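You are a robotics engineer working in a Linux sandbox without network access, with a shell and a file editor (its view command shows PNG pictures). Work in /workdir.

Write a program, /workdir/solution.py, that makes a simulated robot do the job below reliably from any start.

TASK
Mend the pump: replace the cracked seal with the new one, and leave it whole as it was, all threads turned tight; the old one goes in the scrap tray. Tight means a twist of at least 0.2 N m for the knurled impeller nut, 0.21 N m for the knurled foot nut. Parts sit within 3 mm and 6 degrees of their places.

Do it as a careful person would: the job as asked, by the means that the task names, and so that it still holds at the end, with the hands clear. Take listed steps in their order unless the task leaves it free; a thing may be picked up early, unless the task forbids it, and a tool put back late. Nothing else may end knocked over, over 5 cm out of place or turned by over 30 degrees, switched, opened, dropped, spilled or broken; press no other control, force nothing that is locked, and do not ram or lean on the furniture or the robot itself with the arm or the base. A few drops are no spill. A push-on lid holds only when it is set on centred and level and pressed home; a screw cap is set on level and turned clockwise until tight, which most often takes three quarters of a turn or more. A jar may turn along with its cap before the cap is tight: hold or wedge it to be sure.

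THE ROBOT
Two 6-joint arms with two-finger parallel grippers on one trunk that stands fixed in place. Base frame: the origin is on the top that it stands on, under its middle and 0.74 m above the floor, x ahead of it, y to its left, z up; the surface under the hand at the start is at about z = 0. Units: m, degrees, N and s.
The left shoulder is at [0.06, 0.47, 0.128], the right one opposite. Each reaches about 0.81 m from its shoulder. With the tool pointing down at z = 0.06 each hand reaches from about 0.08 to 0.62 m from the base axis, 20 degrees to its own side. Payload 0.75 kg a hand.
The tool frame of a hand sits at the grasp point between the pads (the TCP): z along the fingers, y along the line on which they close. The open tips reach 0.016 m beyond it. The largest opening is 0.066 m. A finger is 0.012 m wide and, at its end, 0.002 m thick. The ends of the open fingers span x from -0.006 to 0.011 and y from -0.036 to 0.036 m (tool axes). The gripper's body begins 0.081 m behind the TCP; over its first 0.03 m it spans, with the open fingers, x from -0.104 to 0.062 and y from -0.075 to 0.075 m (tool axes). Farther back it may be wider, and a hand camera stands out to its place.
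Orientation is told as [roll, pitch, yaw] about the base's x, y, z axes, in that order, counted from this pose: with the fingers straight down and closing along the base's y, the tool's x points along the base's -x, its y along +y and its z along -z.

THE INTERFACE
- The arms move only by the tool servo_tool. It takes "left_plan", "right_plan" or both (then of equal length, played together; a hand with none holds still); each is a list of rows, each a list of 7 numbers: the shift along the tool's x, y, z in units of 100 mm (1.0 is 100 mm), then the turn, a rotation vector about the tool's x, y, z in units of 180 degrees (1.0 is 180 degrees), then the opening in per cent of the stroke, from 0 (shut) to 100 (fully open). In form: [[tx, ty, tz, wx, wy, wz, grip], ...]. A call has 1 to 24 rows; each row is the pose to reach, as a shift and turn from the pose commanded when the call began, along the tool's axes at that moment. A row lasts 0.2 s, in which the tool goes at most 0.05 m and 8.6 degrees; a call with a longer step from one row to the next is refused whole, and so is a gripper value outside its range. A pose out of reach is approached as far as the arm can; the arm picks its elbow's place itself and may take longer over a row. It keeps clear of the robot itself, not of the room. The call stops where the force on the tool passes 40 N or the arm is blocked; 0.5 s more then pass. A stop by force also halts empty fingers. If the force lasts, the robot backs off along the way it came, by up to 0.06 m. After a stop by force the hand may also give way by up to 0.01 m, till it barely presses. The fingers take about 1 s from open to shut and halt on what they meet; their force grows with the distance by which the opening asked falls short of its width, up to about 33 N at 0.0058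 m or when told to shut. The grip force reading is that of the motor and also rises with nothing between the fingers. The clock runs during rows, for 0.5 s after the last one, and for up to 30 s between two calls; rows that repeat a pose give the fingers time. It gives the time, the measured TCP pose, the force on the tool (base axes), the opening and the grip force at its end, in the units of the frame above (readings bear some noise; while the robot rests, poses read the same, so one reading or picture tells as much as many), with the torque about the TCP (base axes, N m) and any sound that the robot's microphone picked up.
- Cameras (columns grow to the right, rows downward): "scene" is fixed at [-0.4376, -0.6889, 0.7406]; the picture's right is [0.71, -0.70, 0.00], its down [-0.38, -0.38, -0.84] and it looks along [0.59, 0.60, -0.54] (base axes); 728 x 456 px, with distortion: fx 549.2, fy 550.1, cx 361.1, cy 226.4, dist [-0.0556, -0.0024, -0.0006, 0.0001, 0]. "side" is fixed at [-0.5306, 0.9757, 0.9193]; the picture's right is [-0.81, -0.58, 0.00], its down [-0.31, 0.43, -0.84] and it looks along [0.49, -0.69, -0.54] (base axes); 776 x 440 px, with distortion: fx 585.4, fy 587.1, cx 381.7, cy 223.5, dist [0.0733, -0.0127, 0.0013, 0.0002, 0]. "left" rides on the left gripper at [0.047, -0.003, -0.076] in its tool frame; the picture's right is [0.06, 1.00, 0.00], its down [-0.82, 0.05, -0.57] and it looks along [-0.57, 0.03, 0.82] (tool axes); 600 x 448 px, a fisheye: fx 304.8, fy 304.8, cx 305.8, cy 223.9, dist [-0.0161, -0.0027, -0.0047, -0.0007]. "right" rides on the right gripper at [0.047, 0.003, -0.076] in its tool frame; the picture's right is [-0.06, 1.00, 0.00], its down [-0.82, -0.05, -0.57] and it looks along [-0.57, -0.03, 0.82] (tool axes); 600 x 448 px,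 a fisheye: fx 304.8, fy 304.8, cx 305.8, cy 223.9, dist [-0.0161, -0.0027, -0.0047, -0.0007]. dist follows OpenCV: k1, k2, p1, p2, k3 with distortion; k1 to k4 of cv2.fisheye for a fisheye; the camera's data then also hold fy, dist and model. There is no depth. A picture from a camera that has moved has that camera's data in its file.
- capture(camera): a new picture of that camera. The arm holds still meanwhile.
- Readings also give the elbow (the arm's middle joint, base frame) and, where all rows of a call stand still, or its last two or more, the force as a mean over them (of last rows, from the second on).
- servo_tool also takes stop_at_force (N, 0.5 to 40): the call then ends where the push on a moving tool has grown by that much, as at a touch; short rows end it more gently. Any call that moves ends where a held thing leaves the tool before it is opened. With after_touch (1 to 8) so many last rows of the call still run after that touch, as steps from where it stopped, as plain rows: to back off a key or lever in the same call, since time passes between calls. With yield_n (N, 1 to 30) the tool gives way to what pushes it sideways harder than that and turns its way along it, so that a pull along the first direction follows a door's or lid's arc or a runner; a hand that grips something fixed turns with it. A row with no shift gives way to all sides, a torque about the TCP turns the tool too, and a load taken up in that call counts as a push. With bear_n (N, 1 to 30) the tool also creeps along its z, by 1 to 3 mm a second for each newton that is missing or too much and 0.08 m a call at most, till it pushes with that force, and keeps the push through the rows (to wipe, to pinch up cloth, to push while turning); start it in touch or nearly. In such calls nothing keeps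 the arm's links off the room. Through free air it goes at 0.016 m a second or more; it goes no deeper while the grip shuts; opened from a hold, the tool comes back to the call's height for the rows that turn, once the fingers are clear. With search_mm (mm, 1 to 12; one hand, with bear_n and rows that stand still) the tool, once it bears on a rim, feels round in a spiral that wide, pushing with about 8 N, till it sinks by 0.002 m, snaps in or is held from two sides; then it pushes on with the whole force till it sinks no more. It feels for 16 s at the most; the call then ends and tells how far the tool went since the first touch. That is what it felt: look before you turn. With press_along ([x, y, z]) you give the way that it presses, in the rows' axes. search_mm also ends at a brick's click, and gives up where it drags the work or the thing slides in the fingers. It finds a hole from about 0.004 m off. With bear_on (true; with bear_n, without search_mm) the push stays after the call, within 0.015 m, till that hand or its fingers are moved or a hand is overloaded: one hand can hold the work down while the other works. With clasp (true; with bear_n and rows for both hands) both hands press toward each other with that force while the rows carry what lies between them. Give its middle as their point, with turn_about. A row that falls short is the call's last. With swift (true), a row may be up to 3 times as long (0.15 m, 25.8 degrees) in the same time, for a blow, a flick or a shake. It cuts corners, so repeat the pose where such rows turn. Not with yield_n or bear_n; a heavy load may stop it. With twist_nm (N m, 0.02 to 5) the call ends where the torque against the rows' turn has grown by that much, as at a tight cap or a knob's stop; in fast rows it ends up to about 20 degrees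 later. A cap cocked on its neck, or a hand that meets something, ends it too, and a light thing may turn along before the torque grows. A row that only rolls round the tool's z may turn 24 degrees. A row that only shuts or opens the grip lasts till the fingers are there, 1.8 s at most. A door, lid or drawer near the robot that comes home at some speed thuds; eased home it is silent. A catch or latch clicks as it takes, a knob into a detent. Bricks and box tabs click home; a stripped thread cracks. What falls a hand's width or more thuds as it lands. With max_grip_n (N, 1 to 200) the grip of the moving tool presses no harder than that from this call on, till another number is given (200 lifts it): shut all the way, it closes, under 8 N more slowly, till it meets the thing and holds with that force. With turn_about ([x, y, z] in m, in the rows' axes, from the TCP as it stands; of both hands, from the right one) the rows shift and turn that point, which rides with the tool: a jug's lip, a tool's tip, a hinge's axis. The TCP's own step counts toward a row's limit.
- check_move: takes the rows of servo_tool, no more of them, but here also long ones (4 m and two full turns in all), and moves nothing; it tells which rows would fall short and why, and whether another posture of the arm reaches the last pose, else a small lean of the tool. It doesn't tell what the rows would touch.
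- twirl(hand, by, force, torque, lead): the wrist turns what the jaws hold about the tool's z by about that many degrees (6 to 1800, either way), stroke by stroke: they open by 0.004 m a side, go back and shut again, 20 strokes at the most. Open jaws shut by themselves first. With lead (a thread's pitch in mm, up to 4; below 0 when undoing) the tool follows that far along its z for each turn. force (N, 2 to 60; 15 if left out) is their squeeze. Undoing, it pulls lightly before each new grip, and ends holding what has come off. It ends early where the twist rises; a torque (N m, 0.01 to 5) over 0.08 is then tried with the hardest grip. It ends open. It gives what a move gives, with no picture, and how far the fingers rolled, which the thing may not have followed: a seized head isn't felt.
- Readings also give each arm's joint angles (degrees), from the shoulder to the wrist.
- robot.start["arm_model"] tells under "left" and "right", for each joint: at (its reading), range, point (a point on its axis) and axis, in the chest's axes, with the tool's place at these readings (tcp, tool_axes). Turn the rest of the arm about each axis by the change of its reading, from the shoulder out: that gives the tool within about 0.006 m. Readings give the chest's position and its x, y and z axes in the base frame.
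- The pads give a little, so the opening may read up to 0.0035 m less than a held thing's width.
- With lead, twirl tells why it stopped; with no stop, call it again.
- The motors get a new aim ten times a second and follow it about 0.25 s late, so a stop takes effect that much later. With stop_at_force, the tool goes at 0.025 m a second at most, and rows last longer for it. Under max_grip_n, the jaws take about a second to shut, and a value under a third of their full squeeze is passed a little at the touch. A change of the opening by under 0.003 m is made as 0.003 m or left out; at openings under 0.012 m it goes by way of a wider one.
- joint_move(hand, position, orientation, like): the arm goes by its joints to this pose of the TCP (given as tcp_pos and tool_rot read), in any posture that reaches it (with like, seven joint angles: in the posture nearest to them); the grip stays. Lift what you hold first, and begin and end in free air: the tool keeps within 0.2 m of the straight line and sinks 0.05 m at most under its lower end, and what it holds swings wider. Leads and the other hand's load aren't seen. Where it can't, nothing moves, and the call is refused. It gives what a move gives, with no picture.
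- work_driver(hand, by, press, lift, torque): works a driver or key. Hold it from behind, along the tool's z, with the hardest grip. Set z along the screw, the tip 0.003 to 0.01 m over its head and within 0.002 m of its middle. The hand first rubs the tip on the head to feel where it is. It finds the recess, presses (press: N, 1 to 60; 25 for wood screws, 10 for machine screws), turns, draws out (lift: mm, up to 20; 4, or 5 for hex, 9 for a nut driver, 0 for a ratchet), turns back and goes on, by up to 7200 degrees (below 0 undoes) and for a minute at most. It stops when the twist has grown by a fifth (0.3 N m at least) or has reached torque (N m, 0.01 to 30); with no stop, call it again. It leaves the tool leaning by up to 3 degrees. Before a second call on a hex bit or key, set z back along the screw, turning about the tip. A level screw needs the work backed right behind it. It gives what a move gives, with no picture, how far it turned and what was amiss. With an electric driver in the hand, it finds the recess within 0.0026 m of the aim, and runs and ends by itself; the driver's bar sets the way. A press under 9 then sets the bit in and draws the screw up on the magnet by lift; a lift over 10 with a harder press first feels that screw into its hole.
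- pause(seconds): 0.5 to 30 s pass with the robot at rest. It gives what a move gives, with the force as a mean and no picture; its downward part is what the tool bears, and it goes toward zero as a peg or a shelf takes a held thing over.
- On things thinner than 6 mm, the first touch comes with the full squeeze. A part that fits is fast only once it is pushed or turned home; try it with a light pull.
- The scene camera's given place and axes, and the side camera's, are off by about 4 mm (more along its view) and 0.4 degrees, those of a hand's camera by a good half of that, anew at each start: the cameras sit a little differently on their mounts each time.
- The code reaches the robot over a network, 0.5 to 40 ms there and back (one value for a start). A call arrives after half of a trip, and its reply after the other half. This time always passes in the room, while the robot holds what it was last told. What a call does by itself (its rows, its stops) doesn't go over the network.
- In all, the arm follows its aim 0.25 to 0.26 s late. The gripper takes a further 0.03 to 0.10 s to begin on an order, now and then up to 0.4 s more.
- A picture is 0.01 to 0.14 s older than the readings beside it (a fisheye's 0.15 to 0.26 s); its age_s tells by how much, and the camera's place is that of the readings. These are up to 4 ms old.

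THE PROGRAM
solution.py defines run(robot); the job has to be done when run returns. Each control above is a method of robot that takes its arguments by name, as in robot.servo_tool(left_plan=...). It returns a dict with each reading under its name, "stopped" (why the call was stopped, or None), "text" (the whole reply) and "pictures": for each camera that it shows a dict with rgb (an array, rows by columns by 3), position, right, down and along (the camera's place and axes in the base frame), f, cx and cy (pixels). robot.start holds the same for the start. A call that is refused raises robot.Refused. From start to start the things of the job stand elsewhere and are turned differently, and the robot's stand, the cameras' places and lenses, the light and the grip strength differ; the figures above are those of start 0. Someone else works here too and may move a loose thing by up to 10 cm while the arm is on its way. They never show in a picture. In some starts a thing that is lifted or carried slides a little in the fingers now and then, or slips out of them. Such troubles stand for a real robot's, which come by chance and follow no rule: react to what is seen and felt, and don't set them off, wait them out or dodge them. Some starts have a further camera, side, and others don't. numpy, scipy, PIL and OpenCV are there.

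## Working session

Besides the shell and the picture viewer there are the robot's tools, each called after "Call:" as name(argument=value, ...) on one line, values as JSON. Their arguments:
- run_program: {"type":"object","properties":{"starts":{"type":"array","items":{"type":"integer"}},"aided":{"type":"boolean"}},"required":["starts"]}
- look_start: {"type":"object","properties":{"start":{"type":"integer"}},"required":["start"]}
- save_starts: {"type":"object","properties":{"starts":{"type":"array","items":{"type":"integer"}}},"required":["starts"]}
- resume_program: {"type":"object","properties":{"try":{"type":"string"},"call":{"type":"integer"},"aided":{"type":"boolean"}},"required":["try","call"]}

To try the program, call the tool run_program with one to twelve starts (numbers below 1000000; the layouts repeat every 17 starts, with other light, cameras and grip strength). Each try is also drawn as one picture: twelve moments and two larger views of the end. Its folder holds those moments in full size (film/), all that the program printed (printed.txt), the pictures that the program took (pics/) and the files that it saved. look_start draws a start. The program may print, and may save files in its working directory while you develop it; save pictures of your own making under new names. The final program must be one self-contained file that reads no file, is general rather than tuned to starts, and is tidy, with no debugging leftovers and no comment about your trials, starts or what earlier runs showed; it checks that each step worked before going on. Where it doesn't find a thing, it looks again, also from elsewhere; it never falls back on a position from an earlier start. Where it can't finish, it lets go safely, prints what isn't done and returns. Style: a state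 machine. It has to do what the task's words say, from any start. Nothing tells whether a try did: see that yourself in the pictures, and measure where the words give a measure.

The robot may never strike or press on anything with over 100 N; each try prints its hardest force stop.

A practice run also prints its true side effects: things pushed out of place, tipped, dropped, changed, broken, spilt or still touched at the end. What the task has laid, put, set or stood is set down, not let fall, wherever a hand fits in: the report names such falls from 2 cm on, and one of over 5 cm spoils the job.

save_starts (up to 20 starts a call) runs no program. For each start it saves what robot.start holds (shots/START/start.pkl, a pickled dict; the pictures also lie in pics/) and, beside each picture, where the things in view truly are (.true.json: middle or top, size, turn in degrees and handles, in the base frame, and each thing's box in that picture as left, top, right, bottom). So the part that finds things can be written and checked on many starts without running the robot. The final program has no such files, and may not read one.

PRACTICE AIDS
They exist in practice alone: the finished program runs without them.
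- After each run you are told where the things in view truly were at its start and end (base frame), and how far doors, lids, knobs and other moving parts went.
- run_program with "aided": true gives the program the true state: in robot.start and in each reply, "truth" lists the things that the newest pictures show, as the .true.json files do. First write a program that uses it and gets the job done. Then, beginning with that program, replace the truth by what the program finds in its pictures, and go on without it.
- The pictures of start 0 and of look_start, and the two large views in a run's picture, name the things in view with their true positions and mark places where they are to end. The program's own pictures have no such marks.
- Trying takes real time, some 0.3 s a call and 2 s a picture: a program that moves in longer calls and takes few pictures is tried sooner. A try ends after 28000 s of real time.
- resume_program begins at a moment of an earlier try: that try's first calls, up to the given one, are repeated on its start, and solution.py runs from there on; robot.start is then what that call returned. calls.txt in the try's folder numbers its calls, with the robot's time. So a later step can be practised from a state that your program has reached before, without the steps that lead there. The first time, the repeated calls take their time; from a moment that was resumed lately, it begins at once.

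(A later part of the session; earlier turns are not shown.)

```bash
cd /workdir && cat src/30_arm.py src/15_parts.py
```

```text
# ---------------------------------------------------------------- the arms

STROKE = 0.066
JOINTS = [0, 1, 3, 4, 5, 6]
FRICTION_BAND = np.array([0.17, 0.55, 0.48, 0.22, 0.22, 0.2]) * DEG
FREE_FORCE = 6.5  # the most that the joints' friction shows as a force when the tool sinks freely
LINK, REACH, WRIST = 0.303, 0.594, (0, 0, -0.2)
FINGER_BALLS = np.array([(1, 2, 14.5, 3), (6, 2, 14.5, 3), (-1, 3, 7, 4), (6, 3, 7, 4), (-4, 5, -2, 6), (6, 5, -2, 6),
                         (-6, 9, -15, 9), (6, 9, -15, 9), (-10, 14, -32, 13), (10, 14, -32, 13),
                         (-14, 18, -52, 16), (14, 18, -52, 16)]) * MM
PALM_BALLS = np.array([*[(x, y, -85, 20) for x in (-19, 15) for y in (-60, -30, 0, 30, 60)], (47, 0, -82, 19),
                       (-91, 0, -115, 29), (-55, 0, -115, 29), *[(0, 0, z, 38) for z in (-120, -160, -200)]]) * MM


def finger_edges(opening):
    """The straight edges of both fingers' outlines, in the tool frame."""
    near, far, back, inner = (8.43, 0.48, 17.49), (-1.52, 0.07, 16.51), (14.57, 15.82, -15), (-22.04, 5.76, -40)
    return Shape(pitch=1.8, lines=[[(x, side * (y + opening / MM / 2), z) for x, y, z in edge]
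                                   for edge in ((near, far), (near, back), (far, inner)) for side in (1, -1)])


FINGER_BLOCKS = ([(9.5, -1, 19), (-2.5, -1, 18), (16, 17, -15), (-22, 5, -40), (-32, 7, -66), (-30, 30, -66)],
                 [(15, 10, -15), (17, 24, -22), (22, 30, -38), (20, 45, -60), (-10, 60, -76), (-30, 8, -66)])


class Arm:
    """One arm: its true pose, learnt from what its camera sees, and moves that allow for its joints' friction.

    The unknowns are six joint offsets, the camera's seat on the hand and the stand's place in the room.
    """

    def __init__(self, robot, side):
        self.robot, self.side = robot, side
        model, chest = robot.start["arm_model"][side], np.array(robot.start["chest position"])
        self.zero = np.array(model["at"])[JOINTS] * DEG
        self.limits = np.array(model["range"])[JOINTS] * DEG
        self.limits[3], self.limits[4, 0] = (-90 * DEG, 90 * DEG), 12 * DEG  # the wrist must not flip over
        self.pivots = np.array(model["point"])[JOINTS] + chest
        self.axes = np.array(model["axis"])[JOINTS]
        self.axes /= np.linalg.norm(self.axes, axis=1, keepdims=True)
        self.shoulder = self.pivots[1]
        self.home = pose(Rotation.from_matrix(np.transpose(model["tool_axes"])).as_matrix(), model["tcp"] + chest)
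        self.errors = np.zeros(16)
        self.doubt = np.diag(np.r_[np.array([1, 1, 1, 3, 3, 3]) * DEG, [1.5 * MM] * 3, [0.25 * DEG] * 3,
                                   15 * MM, 15 * MM, 1.5 * MM, 5 * DEG] ** 2)
        self._note(robot.start)
        self.seat = inverse(self.forward(self.angles)[0]) @ View(robot.start["pictures"][side]).pose
        self.aim, self.lag, self.heading = self.angles.copy(), np.zeros(6), np.zeros(6)
        self.learnt_at = self.angles.copy()
        self.grip, self.roll_sign = 100.0, np.sign(self.axes[5] @ self.home[:3, 2])

    def forward(self, angles):
        """Tool pose, joint axes and pivots at these joint angles."""
        frame, axes, pivots = np.eye(4), [], []
        for axis, pivot, angle in zip(self.axes, self.pivots, angles - self.zero):
            axes.append(frame[:3, :3] @ axis)
            pivots.append(carry(frame, pivot))
            turn = rotation(axis * angle)
            frame = frame @ pose(turn, pivot - turn @ pivot)
        return frame @ self.home, np.array(axes), np.array(pivots)

    def solve(self, goal, angles):
        """Joint angles that reach the goal, or None."""
        for _ in range(40):
            tool, axes, pivots = self.forward(angles)
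            miss = difference(goal, tool)
            if np.abs(miss).max() < 1e-6:
                return angles
            rate = np.c_[np.cross(axes, tool[:3, 3] - pivots), axes].T
            step = np.linalg.solve(rate.T @ rate + 1e-7 * np.eye(6), rate.T @ miss)
            angles = angles + step * min(1.0, 0.4 / np.abs(step).max())
        return None

    def _note(self, reply):
        def read(name):
            return np.array(reply[f"{self.side}_{name}"], float)

        self.stopped, self.force, self.torque = reply.get("stopped"), read("contact_force"), read("torque")
        self.opening = float(read("grip_width"))
        turn = Rotation.from_euler("xyz", read("tool_rot"), degrees=True).as_matrix() @ DOWN
        coarse = read("joint angles")[JOINTS] * DEG
        fine = self.solve(pose(turn, read("tcp_pos")), coarse)
        self.angles = coarse if fine is None else fine

    def _stand(self, errors):
        return upright(errors[12:15], errors[15])

    def _tool(self, errors):
        return self._stand(errors) @ self.forward(self.angles + errors[:6])[0]

    def _camera(self, errors):
        return self._tool(errors) @ self.seat @ from_twist(errors[6:12])

    @property
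    def tool(self):
        return self._tool(self.errors)

    def _posture(self, goal):
        goal = inverse(self._stand(self.errors)) @ goal
        away = goal[:2, 3] - self.pivots[0, :2]
        waist = np.arctan2(away[1], away[0]) * self.axes[0, 2]
        seed = np.array([waist, 0, 90 * DEG, 0, 90 * DEG, 0])
        seed[5] = wrap(yaw_of(self.forward(seed)[0]) - yaw_of(goal)) * -np.sign(self.axes[5, 2])
        angles = self.solve(goal, seed)
        return None if angles is None else wrap(angles) - self.errors[:6]

    def angles_for(self, goal, spare=3 * DEG):
        """Joint readings at which the tool is truly at the goal, or None if it is out of reach."""
        angles = self._posture(goal)
        if angles is None or np.any((angles < self.limits[:, 0] + spare) | (angles > self.limits[:, 1] - spare)):
            return None
        return angles

    @property
    def rolled(self):
        """The wrist's roll, counted the way that tightens a nut."""
        return self.angles[5] * self.roll_sign

    def bearing(self, place):
        return np.arctan2(*(place[:2] - self.shoulder[:2])[::-1])

    def span(self, place):
        return np.linalg.norm(place[..., :2] - self.shoulder[:2], axis=-1)

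    def reaches(self, tools):
        """Whether the arm is long enough for these tool poses, and they are not too near its own foot."""
        wrist = tools[..., :3, 3] + tools[..., :3, :3] @ WRIST
        return (np.linalg.norm(wrist - self.shoulder, axis=-1) < REACH) & (self.span(wrist) > 0.15)

    def nearest(self, tool):
        """The tool pose, drawn in if the arm is too short for it and leant if a joint would pass its end."""
        wrist = carry(tool, WRIST) - self.shoulder
        limit = np.sqrt(max((REACH - MM) ** 2 - wrist[2] ** 2, 0.01))
        tool = shift(*wrist[:2] * min(limit / np.linalg.norm(wrist[:2]) - 1, 0)) @ tool
        angles = self._posture(tool)
        if angles is None:
            return tool
        angles = np.clip(angles, self.limits[:, 0] + 4 * DEG, self.limits[:, 1] - 4 * DEG)
        return self._stand(self.errors) @ self.forward(angles + self.errors[:6])[0]

    def balls(self, tools, opening):
        """Balls that fill the fingers, the palm and the links at each of these tool poses."""
        finger = FINGER_BALLS + (0, opening / 2, 0, 0)
        hand = np.vstack([finger, finger * (1, -1, 1, 1), PALM_BALLS])
        centres = hand[:, :3] @ tools[:, :3, :3].transpose(0, 2, 1) + tools[:, None, :3, 3]
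        wrist = centres[:, -1]
        length = np.linalg.norm(wrist - self.shoulder, axis=1, keepdims=True)
        along = (wrist - self.shoulder) / length
        upward = (0, 0, 1) - along * along[:, 2:]
        upward *= np.sqrt(np.maximum(LINK ** 2 - length ** 2 / 4, 0)) / np.linalg.norm(upward, axis=1, keepdims=True)
        elbow = (wrist + self.shoulder) / 2 + upward
        links = [elbow + part * (end - elbow) for end, parts in ((wrist, (0, 0.2, 0.4, 0.6, 0.8)),
                                                                 (self.shoulder, (0.2, 0.4))) for part in parts]
        radii = np.r_[hand[:, 3], np.full(len(links), 0.042)]
        return np.dstack([np.hstack([centres, np.stack(links, 1)]), np.tile(radii, (len(tools), 1))])

    def turns(self, first, last, count):
        """The tool's orientations on the way between two sets of joint angles."""
        return np.array([self.forward(first + part * (last - first))[0][:3, :3] for part in np.linspace(0, 1, count)])

    # -- moving

    def _send(self, rows, aim, **options):
        reply = self.robot.servo_tool(**{f"{self.side}_plan": [[*map(float, row)] for row in rows]}, **options)
        self._note(reply)
        self.aim = aim
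        if self.stopped:
            self.aim, self.heading = self.angles.copy(), np.zeros(6)
            if "twist_nm" not in options or "torque" not in self.stopped:
                raise Bump(self.stopped)
        elif "out of reach" in reply["text"]:
            self.aim, self.heading = self.angles + self.lag, np.zeros(6)
            raise Trouble(f"the {self.side} arm falls short of its goal")

    def _play(self, angles, rest=0, then=(), **options):
        """Take the aim to these joint angles along a straight line; then pass through some grips there."""
        first, last = self.forward(self.aim)[0], self.forward(angles)[0]
        turns = self.turns(self.aim, angles, 9)
        turn = 8 * max(np.linalg.norm(rotation_vector(a.T @ b)) for a, b in zip(turns, turns[1:]))
        count = int(max(np.linalg.norm(last[:3, 3] - first[:3, 3]) / 0.04, turn / (7.5 * DEG))) + 1
        path = [*map(pose, self.turns(self.aim, angles, count + 1), np.linspace(first[:3, 3], last[:3, 3], count + 1))]
        steps = [(step, self.grip) for step in path[1:] + [last] * rest] + [(last, grip) for grip in then]
        self.grip = steps[-1][1]
        for begin in range(0, len(steps), 24):
            chunk = steps[begin:begin + 24]
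            self._send([[*to_twist(inverse(first) @ step) / np.repeat([0.1, np.pi], 3), grip] for step, grip in chunk],
                       angles, **options)
            first = chunk[-1][0]

    def _drive(self, target, free=True, **options):
        """Move to these joint angles, each joint aimed past its own by its lag and its friction band."""
        before, need = self.angles, target - self.angles
        way = np.sign(need) * (np.abs(need) > 0.04 * DEG)
        slack = FRICTION_BAND * np.where((way == self.heading) | (np.abs(need) > DEG), 1, 0.6)
        self._play(np.where(way == 0, self.aim, target + self.lag + way * slack), **options)
        went = np.sign(self.angles - before) * (np.abs(self.angles - before) > 0.12 * DEG)
        if free:
            self.lag = self.lag + 0.7 * way * np.clip(way * (target - self.angles), 0, FRICTION_BAND)
        else:
            went *= (went == way) * (abs(self.force[2]) < FREE_FORCE)
        self.heading = np.where(went == 0, self.heading, went)
        self.lag = np.where(went == 0, self.lag, self.aim - self.angles - went * FRICTION_BAND)

    def move(self, goal, **options):
        target = self.angles_for(goal)
        if target is None:
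            raise Trouble(f"the {self.side} arm does not reach {np.round(goal[:3, 3], 3)}")
        self._drive(target, **options)

    def settle(self, goal, across=0.6 * MM, along=1.5 * MM, turn=0.8 * DEG, tries=5):
        """Move until the tool is within these bounds of the goal; the light wrist joints do the last bit."""
        for attempt in range(tries):
            miss, patience = difference(goal, self.tool), 1 if attempt < 2 else 1.7
            near = abs(miss[2]) < patience * along and np.linalg.norm(miss[3:]) < patience * turn
            if near and np.hypot(*miss[:2]) < across:
                return
            if near and np.hypot(*miss[:2]) < 3 * MM:
                tool, axes, pivots = self.forward(self.angles)
                rate = np.c_[np.cross(axes, tool[:3, 3] - pivots), axes].T[[0, 1, 5], 3:]
                self._drive(self.angles + np.r_[0, 0, 0, np.linalg.solve(rate, miss[[0, 1, 5]])], rest=1)
            else:
                self.move(goal, rest=1)

    def push(self, goal):
        """Move toward a goal that something may keep the tool from; how far above it the tool stays."""
        self.move(goal, free=False, rest=1)
        return self.tool[2, 3] - goal[2, 3]

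    def lower(self, goal, step=2.2 * MM):
        """Sink in small steps to the goal, or till the tool bears on something; whether it does."""
        for height in np.arange(self.tool[2, 3] - goal[2, 3] - step, -step / 2, -step):
            before = self.tool[2, 3]
            short = self.push(shift(z=height) @ goal)
            held_up = before - self.tool[2, 3] < step / 2
            needed = np.interp(short, np.array([3, 5, 9]) * MM, (1.45, 1.15, 0)) if held_up else 2.5
            if self.force[2] > needed * FREE_FORCE:
                return True
        return False

    def roll(self, angle, lead=0.0, **options):
        """Roll about the fingers' axis, following a thread of this lead."""
        sink = lead * angle / (2 * np.pi)
        count = int(abs(angle) / (23 * DEG)) + 1
        rows = [[0, 0, 10 * sink * part, 0, 0, angle * part / np.pi, self.grip]
                for part in np.arange(1, count + 1) / count]
        rolled = self.aim + np.r_[np.zeros(5), angle * self.roll_sign]
        aim = self.solve(self.forward(rolled)[0] @ shift(z=sink), rolled)
        self._send(rows, rolled if aim is None else aim, **options)

    def set_opening(self, opening):
        """Stop pushing on anything, then open or shut the fingers."""
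        self.heading = np.zeros(6)
        self._play(self.angles + self.lag, then=[np.clip(100 * opening / STROKE, 0, 100)] * 2)

    def wait(self, seconds=0.5):
        self._note(self.robot.pause(seconds=seconds))

    # -- seeing

    def look(self):
        """A picture from the hand at rest, with the camera's true pose and the fingers masked."""
        self.wait()
        view = View(self.robot.capture(camera=self.side)["pictures"][self.side])
        fine = self.solve(view.pose @ inverse(self.seat), self.angles)
        self.angles = self.angles if fine is None else fine
        view.pose, view.hand, view.opening = self._camera(self.errors), self.tool, self.opening
        for block in FINGER_BLOCKS:
            corners = np.array(block) * MM + (0, self.opening / 2, 0)
            points = np.vstack([corners + part * (np.roll(corners, skip, 0) - corners)
                                for part in (0, 0.25, 0.5, 0.75) for skip in (1, 2, 3)])
            for side in (1, -1):
                hull = cv2.convexHull(np.int32(view.project(carry(self.tool, points * (1, side, 1)))))
                cv2.fillPoly(view.clear, [hull], 0)
        view.clear = cv2.erode(view.clear, np.ones((5, 5), np.uint8))
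        return view

    def _learn(self, view, relative, noise, things, least, **options):
        """Kalman update from things whose pose in the camera is the function relative of the unknowns."""
        now = relative(self.errors)
        _, rate = slope(lambda step: to_twist(inverse(now) @ relative(self.errors + step)), len(self.errors))
        expected = rate @ self.doubt @ rate.T + noise
        fit = view.fit(things, view.pose @ now, expected, **options)
        if fit.support < least or fit.count < 25:
            return False
        gain = self.doubt @ rate.T @ np.linalg.inv(expected)
        self.errors = self.errors + gain @ fit.twist
        self.doubt = self.doubt - gain @ (expected - np.linalg.inv(np.linalg.inv(expected) + fit.information)) @ gain.T
        view.pose, view.hand = self._camera(self.errors), self.tool
        return True

    def learn_seat(self):
        """Find how the camera sits on the hand from the outline of the fingers."""
        view = self.look()
        view.clear[:] = 1
        guesses = [np.array([0, 0, depth * MM, 0, 0, 0]) for depth in (-3, 0, 3)]
        return self._learn(view, lambda errors: inverse(self.seat @ from_twist(errors[6:12])), spread(0.1, 0.05),
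                           [(finger_edges(self.opening), self.tool)], 0.7, guesses=guesses, search=16)

    def learn_place(self, view, things, others=(), wide=False):
        """Correct the arm's pose from things that stand fixed; a wide search is for one that is still far off."""
        travel = min(np.linalg.norm((self.angles - self.learnt_at)[:5]) / (30 * DEG), 1.0)
        self.doubt[:6, :6] += np.eye(6) * travel * (0.12 * DEG) ** 2
        self.learnt_at = self.angles.copy()
        frame = things[0][1] @ shift(z=0.12)
        steps = np.arange(-2, 3) if wide else [0]
        guesses = [np.array([0.011 * x, 0.011 * y, 0, 0, 0, 3 * DEG * turn]) for x, y, turn in product(steps, repeat=3)]
        return self._learn(view, lambda errors: inverse(self._camera(errors)) @ frame, spread(0.15, 0.08),
                           things, 0.6, others=others, guesses=guesses, search=22 if wide else 8)

    def shed_stand(self):
        """Take the stand's place out of this arm's errors; the motion that the room has to make instead."""
        motion = inverse(self._stand(self.errors))
        self.errors[12:16] = 0
        return motion


def arc(x, y, z, radius, first, last, pieces):
    angles = np.linspace(first, last, pieces + 1) * DEG
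    corners = np.c_[x + radius * np.cos(angles), y + radius * np.sin(angles), np.full(pieces + 1, z)]
    return list(zip(corners, corners[1:]))


def rectangle(x, y, z):
    corners = [(x, y, z), (-x, y, z), (-x, -y, z), (x, -y, z)]
    return list(zip(corners, corners[1:] + corners[:1]))


def ears(z, half_width, root, neck, back):
    """Outline of the two ears that go round the studs."""
    sides = [((x * half_width, y * root, z), (x * half_width, y * neck, z)) for x in (1, -1) for y in (1, -1)]
    return sides + arc(0, STUD, z, 11.2, -back, 180 + back, 7) + arc(0, -STUD, z, 11.2, 180 - back, 360 + back, 7)


STUD = 66
STUDS = (STUD, -STUD)
BODY = Shape(
    boxes=[(-70.5, 70.5, -85.5, 85.5, 0, 5.5), (50, 78, -13, 13, 95, 121), (-11, 11, -64, 64, 6, 55),
           (-11, 11, 46, 77, 112, 124), (-11, 11, -77, -46, 112, 124)],
    tubes=[(0, 0, 91.5, 124, 52, 44), (0, 0, 91, 96, 52, 0), (0, 0, 50, 91.5, 47.5, 0), (0, 0, 5, 50, 51, 0),
           (0, 0, 96, 145, 4.8, 0), *[(0, y, 124, 158, 3.6, 0) for y in STUDS]],
    lines=rectangle(70.5, 85.5, 0) + rectangle(70.5, 85.5, 5.5),
    rings=[(0, 0, 91.5, 52), *[(x, y, 7.5, 7) for x in (57.5, -57.5) for y in (72.5, -72.5)],
           *[(0, y, 158, 3.5) for y in STUDS]],
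    flanks=[(0, 0, 92, 124, 52), (0, 0, 135, 145, 4), *[(0, y, 130, 158, 3.5) for y in STUDS]])
VOLUTE = Shape(rings=[(0, 0, 123.9, 52), (0, 0, 123.9, 43.9), (0, 0, 96, 43.8)], lines=ears(123.9, 11, 53, STUD, 0),
               pitch=2.5)
LEAD = Shape(boxes=[(88, 121, -101, -60, 0, 24), (99, 109, -62, -28, 0, 14), (50, 92, -16, -3, 0, 26),
                    (86, 105, -32, -6, 0, 18)])
SEAL = Shape(tubes=[(0, 0, 0, 14, 15, 5.5)], rings=[(0, 0, z, radius) for z in (0, 13.8) for radius in (5.5, 15)],
             flanks=[(0, 0, 0, 14, 14.8)], pitch=2)
IMPELLER = Shape(tubes=[(0, 0, 0, 3.3, 38.2, 5.4), (0, 0, 0, 24, 11.3, 5.4)],
                 rings=[(0, 0, 3.2, 38.2), (0, 0, 24, 11.3), (0, 0, 24, 5.4)], flanks=[(0, 0, 12, 24, 11.3)], pitch=2)
IMPELLER_NUT = Shape(tubes=[(0, 0, 0, 13, 13.1, 0), (0, 0, 0, 14, 12.1, 0)],
                     rings=[(0, 0, 14, 12.1), (0, 0, 13, 13.1), (0, 0, 0, 13.1), (0, 0, 0, 4.8)],
                     flanks=[(0, 0, 0, 13, 13.1)], pitch=2)
PLATE = Shape(
    tubes=[(0, 0, 0, 6.1, 52, 16.8), (0, 0, 0, 20.2, 22.6, 16.8), *[(0, y, 0, 6.1, 11.2, 4.5) for y in STUDS]],
    boxes=[(-10.8, 10.8, 50, 61, 0, 6.1), (-10.8, 10.8, -61, -50, 0, 6.1)],
    rings=[(0, 0, 20.2, 22.6), (0, 0, 20.2, 16.8), *[(0, y, 6.1, 4.5) for y in STUDS]],
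    lines=arc(0, 0, 6.1, 52.1, -75, 75, 16) + arc(0, 0, 6.1, 52.1, 105, 255, 16) + ears(6.1, 10.8, 53, STUD, 0))
SPACER = Shape(tubes=[(0, 0, 0, 14, 9.1, 5.2)], rings=[(0, 0, z, radius) for z in (0, 14.1) for radius in (5.2, 9.1)],
               flanks=[(0, 0, 0, 14, 9.1)], pitch=2)
STRAINER = Shape(
    tubes=[(0, 0, 0, 24, 46, 0), (0, 0, 24, 40.6, 14.7, 0), *[(0, y, 14, 18.3, 11.2, 4.6) for y in STUDS]],
    boxes=[(-9, 9, 44, 61, 14, 18.3), (-9, 9, -61, -44, 14, 18.3)],
    rings=[(0, 0, 24, 46), (0, 0, 40.6, 14.7), (0, 0, 0, 45.9), *[(0, y, 18.3, 4.6) for y in STUDS]],
    lines=ears(18.3, 9.1, 48, 58, 30), flanks=[(0, 0, 25, 39, 14.7)])
FOOT_NUT = Shape(tubes=[(0, 0, 14, 26, 14, 0), (0, 0, 14, 27.3, 12.7, 0), (0, 0, 0, 14, 8.8, 0)],
                 rings=[(0, 0, 27.3, 12.7), (0, 0, 26, 14.05), (0, 0, 14, 14.05), (0, 0, 0, 8.8), (0, 0, 0, 4)],
                 flanks=[(0, 0, 0, 14, 8.8), (0, 0, 14, 26, 14)], pitch=2)
TRAY = Shape(boxes=[(-96, 96, -69, 69, 0, 8), (-96, 96, -69, -58, 0, 44), (-96, 96, 58, 69, 0, 44),
                    (-96, -85.4, -69, 69, 0, 44), (85.4, 96, -69, 69, 0, 44)],
             lines=rectangle(85.4, 58, 44) + rectangle(85.4, 58, 8) + rectangle(96, 68.8, 44), pitch=2)
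LEAFLET_FOOT = Shape(boxes=[(-212, 212, -97, 97, 0, 4)])
LEAFLET_BOARD = Shape(boxes=[(-212, 212, 0, 304, -30, 0)], lines=[(np.add(a, (0, 152, 0)), np.add(b, (0, 152, 0)))
                                                                  for a, b in rectangle(211.5, 151.5, 0)], pitch=1.5)
LEAFLET_LEAN = pose(rotation((60.3 * DEG, 0, 0)), (0, -0.095, 0.002))
LEAFLET_PRINT = (".+..................",
                 "....................",
                 ".+#+....+...........",
                 ".###..++++.+#+..+++.",
                 "..++.+++++.+++.++++.",
                 "..+.................",
                 "..#+...+...+#...++..",
                 ".+#+..+++..++...++..",
                 "....+...............",
                 "....##.......++#....",
                 "...+##+......###....",
                 "....+#.......###....")
ROBOT = [(Shape(tubes=[(0, 0, 0, 58, 52, 0), (0, 0, 0, 112, 44, 0)]), np.eye(4)),
         (Shape(tubes=[(0, 0, 0, 600, 24, 0)]), pose(rotation((0, -18 * DEG, 0)), (0.014, 0, 0.05))),
         *[(Shape(tubes=[(0, 0, 0, 25, 112, 0), (0, 0, 0, 210, 85, 0)], boxes=[(-220, 0, -55, 55, 0, 70)]),
            shift(0.06, y)) for y in (0.47, -0.47)]]

PUMP_MARKS = [*[(0, y, 170, "orange", 3) for y in STUDS], (70, 0, 110, "cyan", 1),
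              *[(x, y, 110, "cyan", 0.7) for (x, y, _), _ in arc(0, 0, 0, 48, 22, 382, 8)],
              *[(x, y, 154, "dark", 0.5) for x in (24, -24) for y in (24, -24)], (104, -80, 15, "dark", 1.5)]
TRAY_MARKS = [*[(x, y, 25, "red", 1) for x in (-80, -40, 0, 40, 80) for y in (-55, 0, 55)],
              *[(x, y, 25, "red", -0.7) for x in (-70, 0, 70) for y in (-88, 88)],
              *[(x, y, 25, "red", -0.7) for x in (-113, 113) for y in (-45, 0, 45)]]
LEAFLET_MARKS = [(*carry(LEAFLET_LEAN, ((column - 9.5) * 0.021, (11.5 - row) * 0.0252, 0)) / MM, "ink",
                  {".": -0.4, "+": 0.8, "#": 1.8}[ink])
                 for row, line in enumerate(LEAFLET_PRINT) for column, ink in enumerate(line)]


class Trouble(Exception):
    """A step did not go as it should."""


class Bump(Exception):
    """An arm has met something."""


class Spot(Enum):
    PUMP = auto()
    BENCH = auto()
    HAND = auto()
    UNKNOWN = auto()


@dataclass(eq=False)
class Part:
    """A loose part of the pump; its pose is that of the middle of its foot."""
    name: str
    shape: Shape
    seat: np.ndarray     # its pose on the pump
    entry: float         # how far above the seat it meets its pin
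    width: float         # the opening when it is held
    pinch: float         # the height at which it is held
    eared: bool = False
    tight: float = 0.0   # the twist that its thread needs
    plain: float = 0.6   # the share of its edges that shows when it is there
    rests: tuple = (0,)  # the tilts, in degrees, at which it can lie
    topple: float = 40   # the tilt, in degrees, from which it surely drops back on its foot
    hues: tuple = (None,)  # the colours that it shows; None is grey
    spot: Spot = Spot.PUMP
    home: bool = True    # seated, and tight if it has a thread
    pose: np.ndarray = None
    hand_yaw: float = None                     # the heading, on the part, of the hand that last held it
    sought: tuple = None                       # where it may lie since it was lost, and the chance of each place
    tried: list = field(default_factory=list)  # arms and tool poses that failed to take it or to set it down

    @property
    def height(self):
        return self.shape.bounds[1][2]

    @property
    def radius(self):
        return self.shape.bounds[1][:2].max()

    @property
    def solid(self):
        return self.shape, self.pose

    def middle(self, place):
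        return carry(place, (0, 0, self.height / 2))

    def core(self, place):
        return 0.25 * self.middle(place) + 0.75 * carry(place, self.shape.cloud)

    def floor(self, place):
        return carry(place, self.shape.cloud)[:, 2].min()

    def lying(self, point, turn):
        """The pose, turned like this, with the part's middle over the point and its lowest edge level with it."""
        place = pose(turn[:3, :3])
        return shift(*point - np.r_[self.middle(place)[:2], self.floor(place)]) @ place

    def at_rest(self, place):
        """The pose to which the part drops from this one."""
        tilt, axis = tilt_of(place), np.cross((0, 0, 1), place[:3, 2]) + (0, 1e-9, 0)
        rest = min(np.array(self.rests) * DEG, key=lambda rest: abs(rest - tilt))
        turn = rotation(axis / np.linalg.norm(axis) * (rest - tilt)) @ place[:3, :3]
        return self.lying(np.r_[self.middle(place)[:2], self.floor(place)], turn)

    def flipped(self, place):
        return place @ pose(DOWN, (0, 0, self.height))


def stack():
    """The pump's parts in the order in which they go on."""
    return [Part("new seal", SEAL, shift(z=0.096), 0.050, 0.0289, 0.009, rests=(0, 90, 180)),
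            Part("impeller", IMPELLER, shift(z=0.110), 0.036, 0.0235, 0.021, hues=(44,)),
            Part("impeller nut", IMPELLER_NUT, shift(z=0.134), 0.012, 0.0245, 0.008, tight=0.2, plain=0.35,
                 rests=(0, 90, 180), topple=35),
            Part("suction plate", PLATE, shift(z=0.124), 0.034, 0.0451, 0.014, eared=True, hues=(197,)),
            *[Part("spacer", SPACER, shift(0, y * MM, 0.130), 0.028, 0.0166, 0.0085, rests=(0, 90), topple=28)
              for y in STUDS],
            Part("strainer", STRAINER, shift(z=0.130), 0.014, 0.0307, 0.0335, eared=True),
            *[Part("foot nut", FOOT_NUT, shift(0, y * MM, 0.148), 0.010, 0.026, 0.017, tight=0.21,
                   rests=(0, 70, 90, 180), topple=14, hues=(24,)) for y in STUDS]]
```

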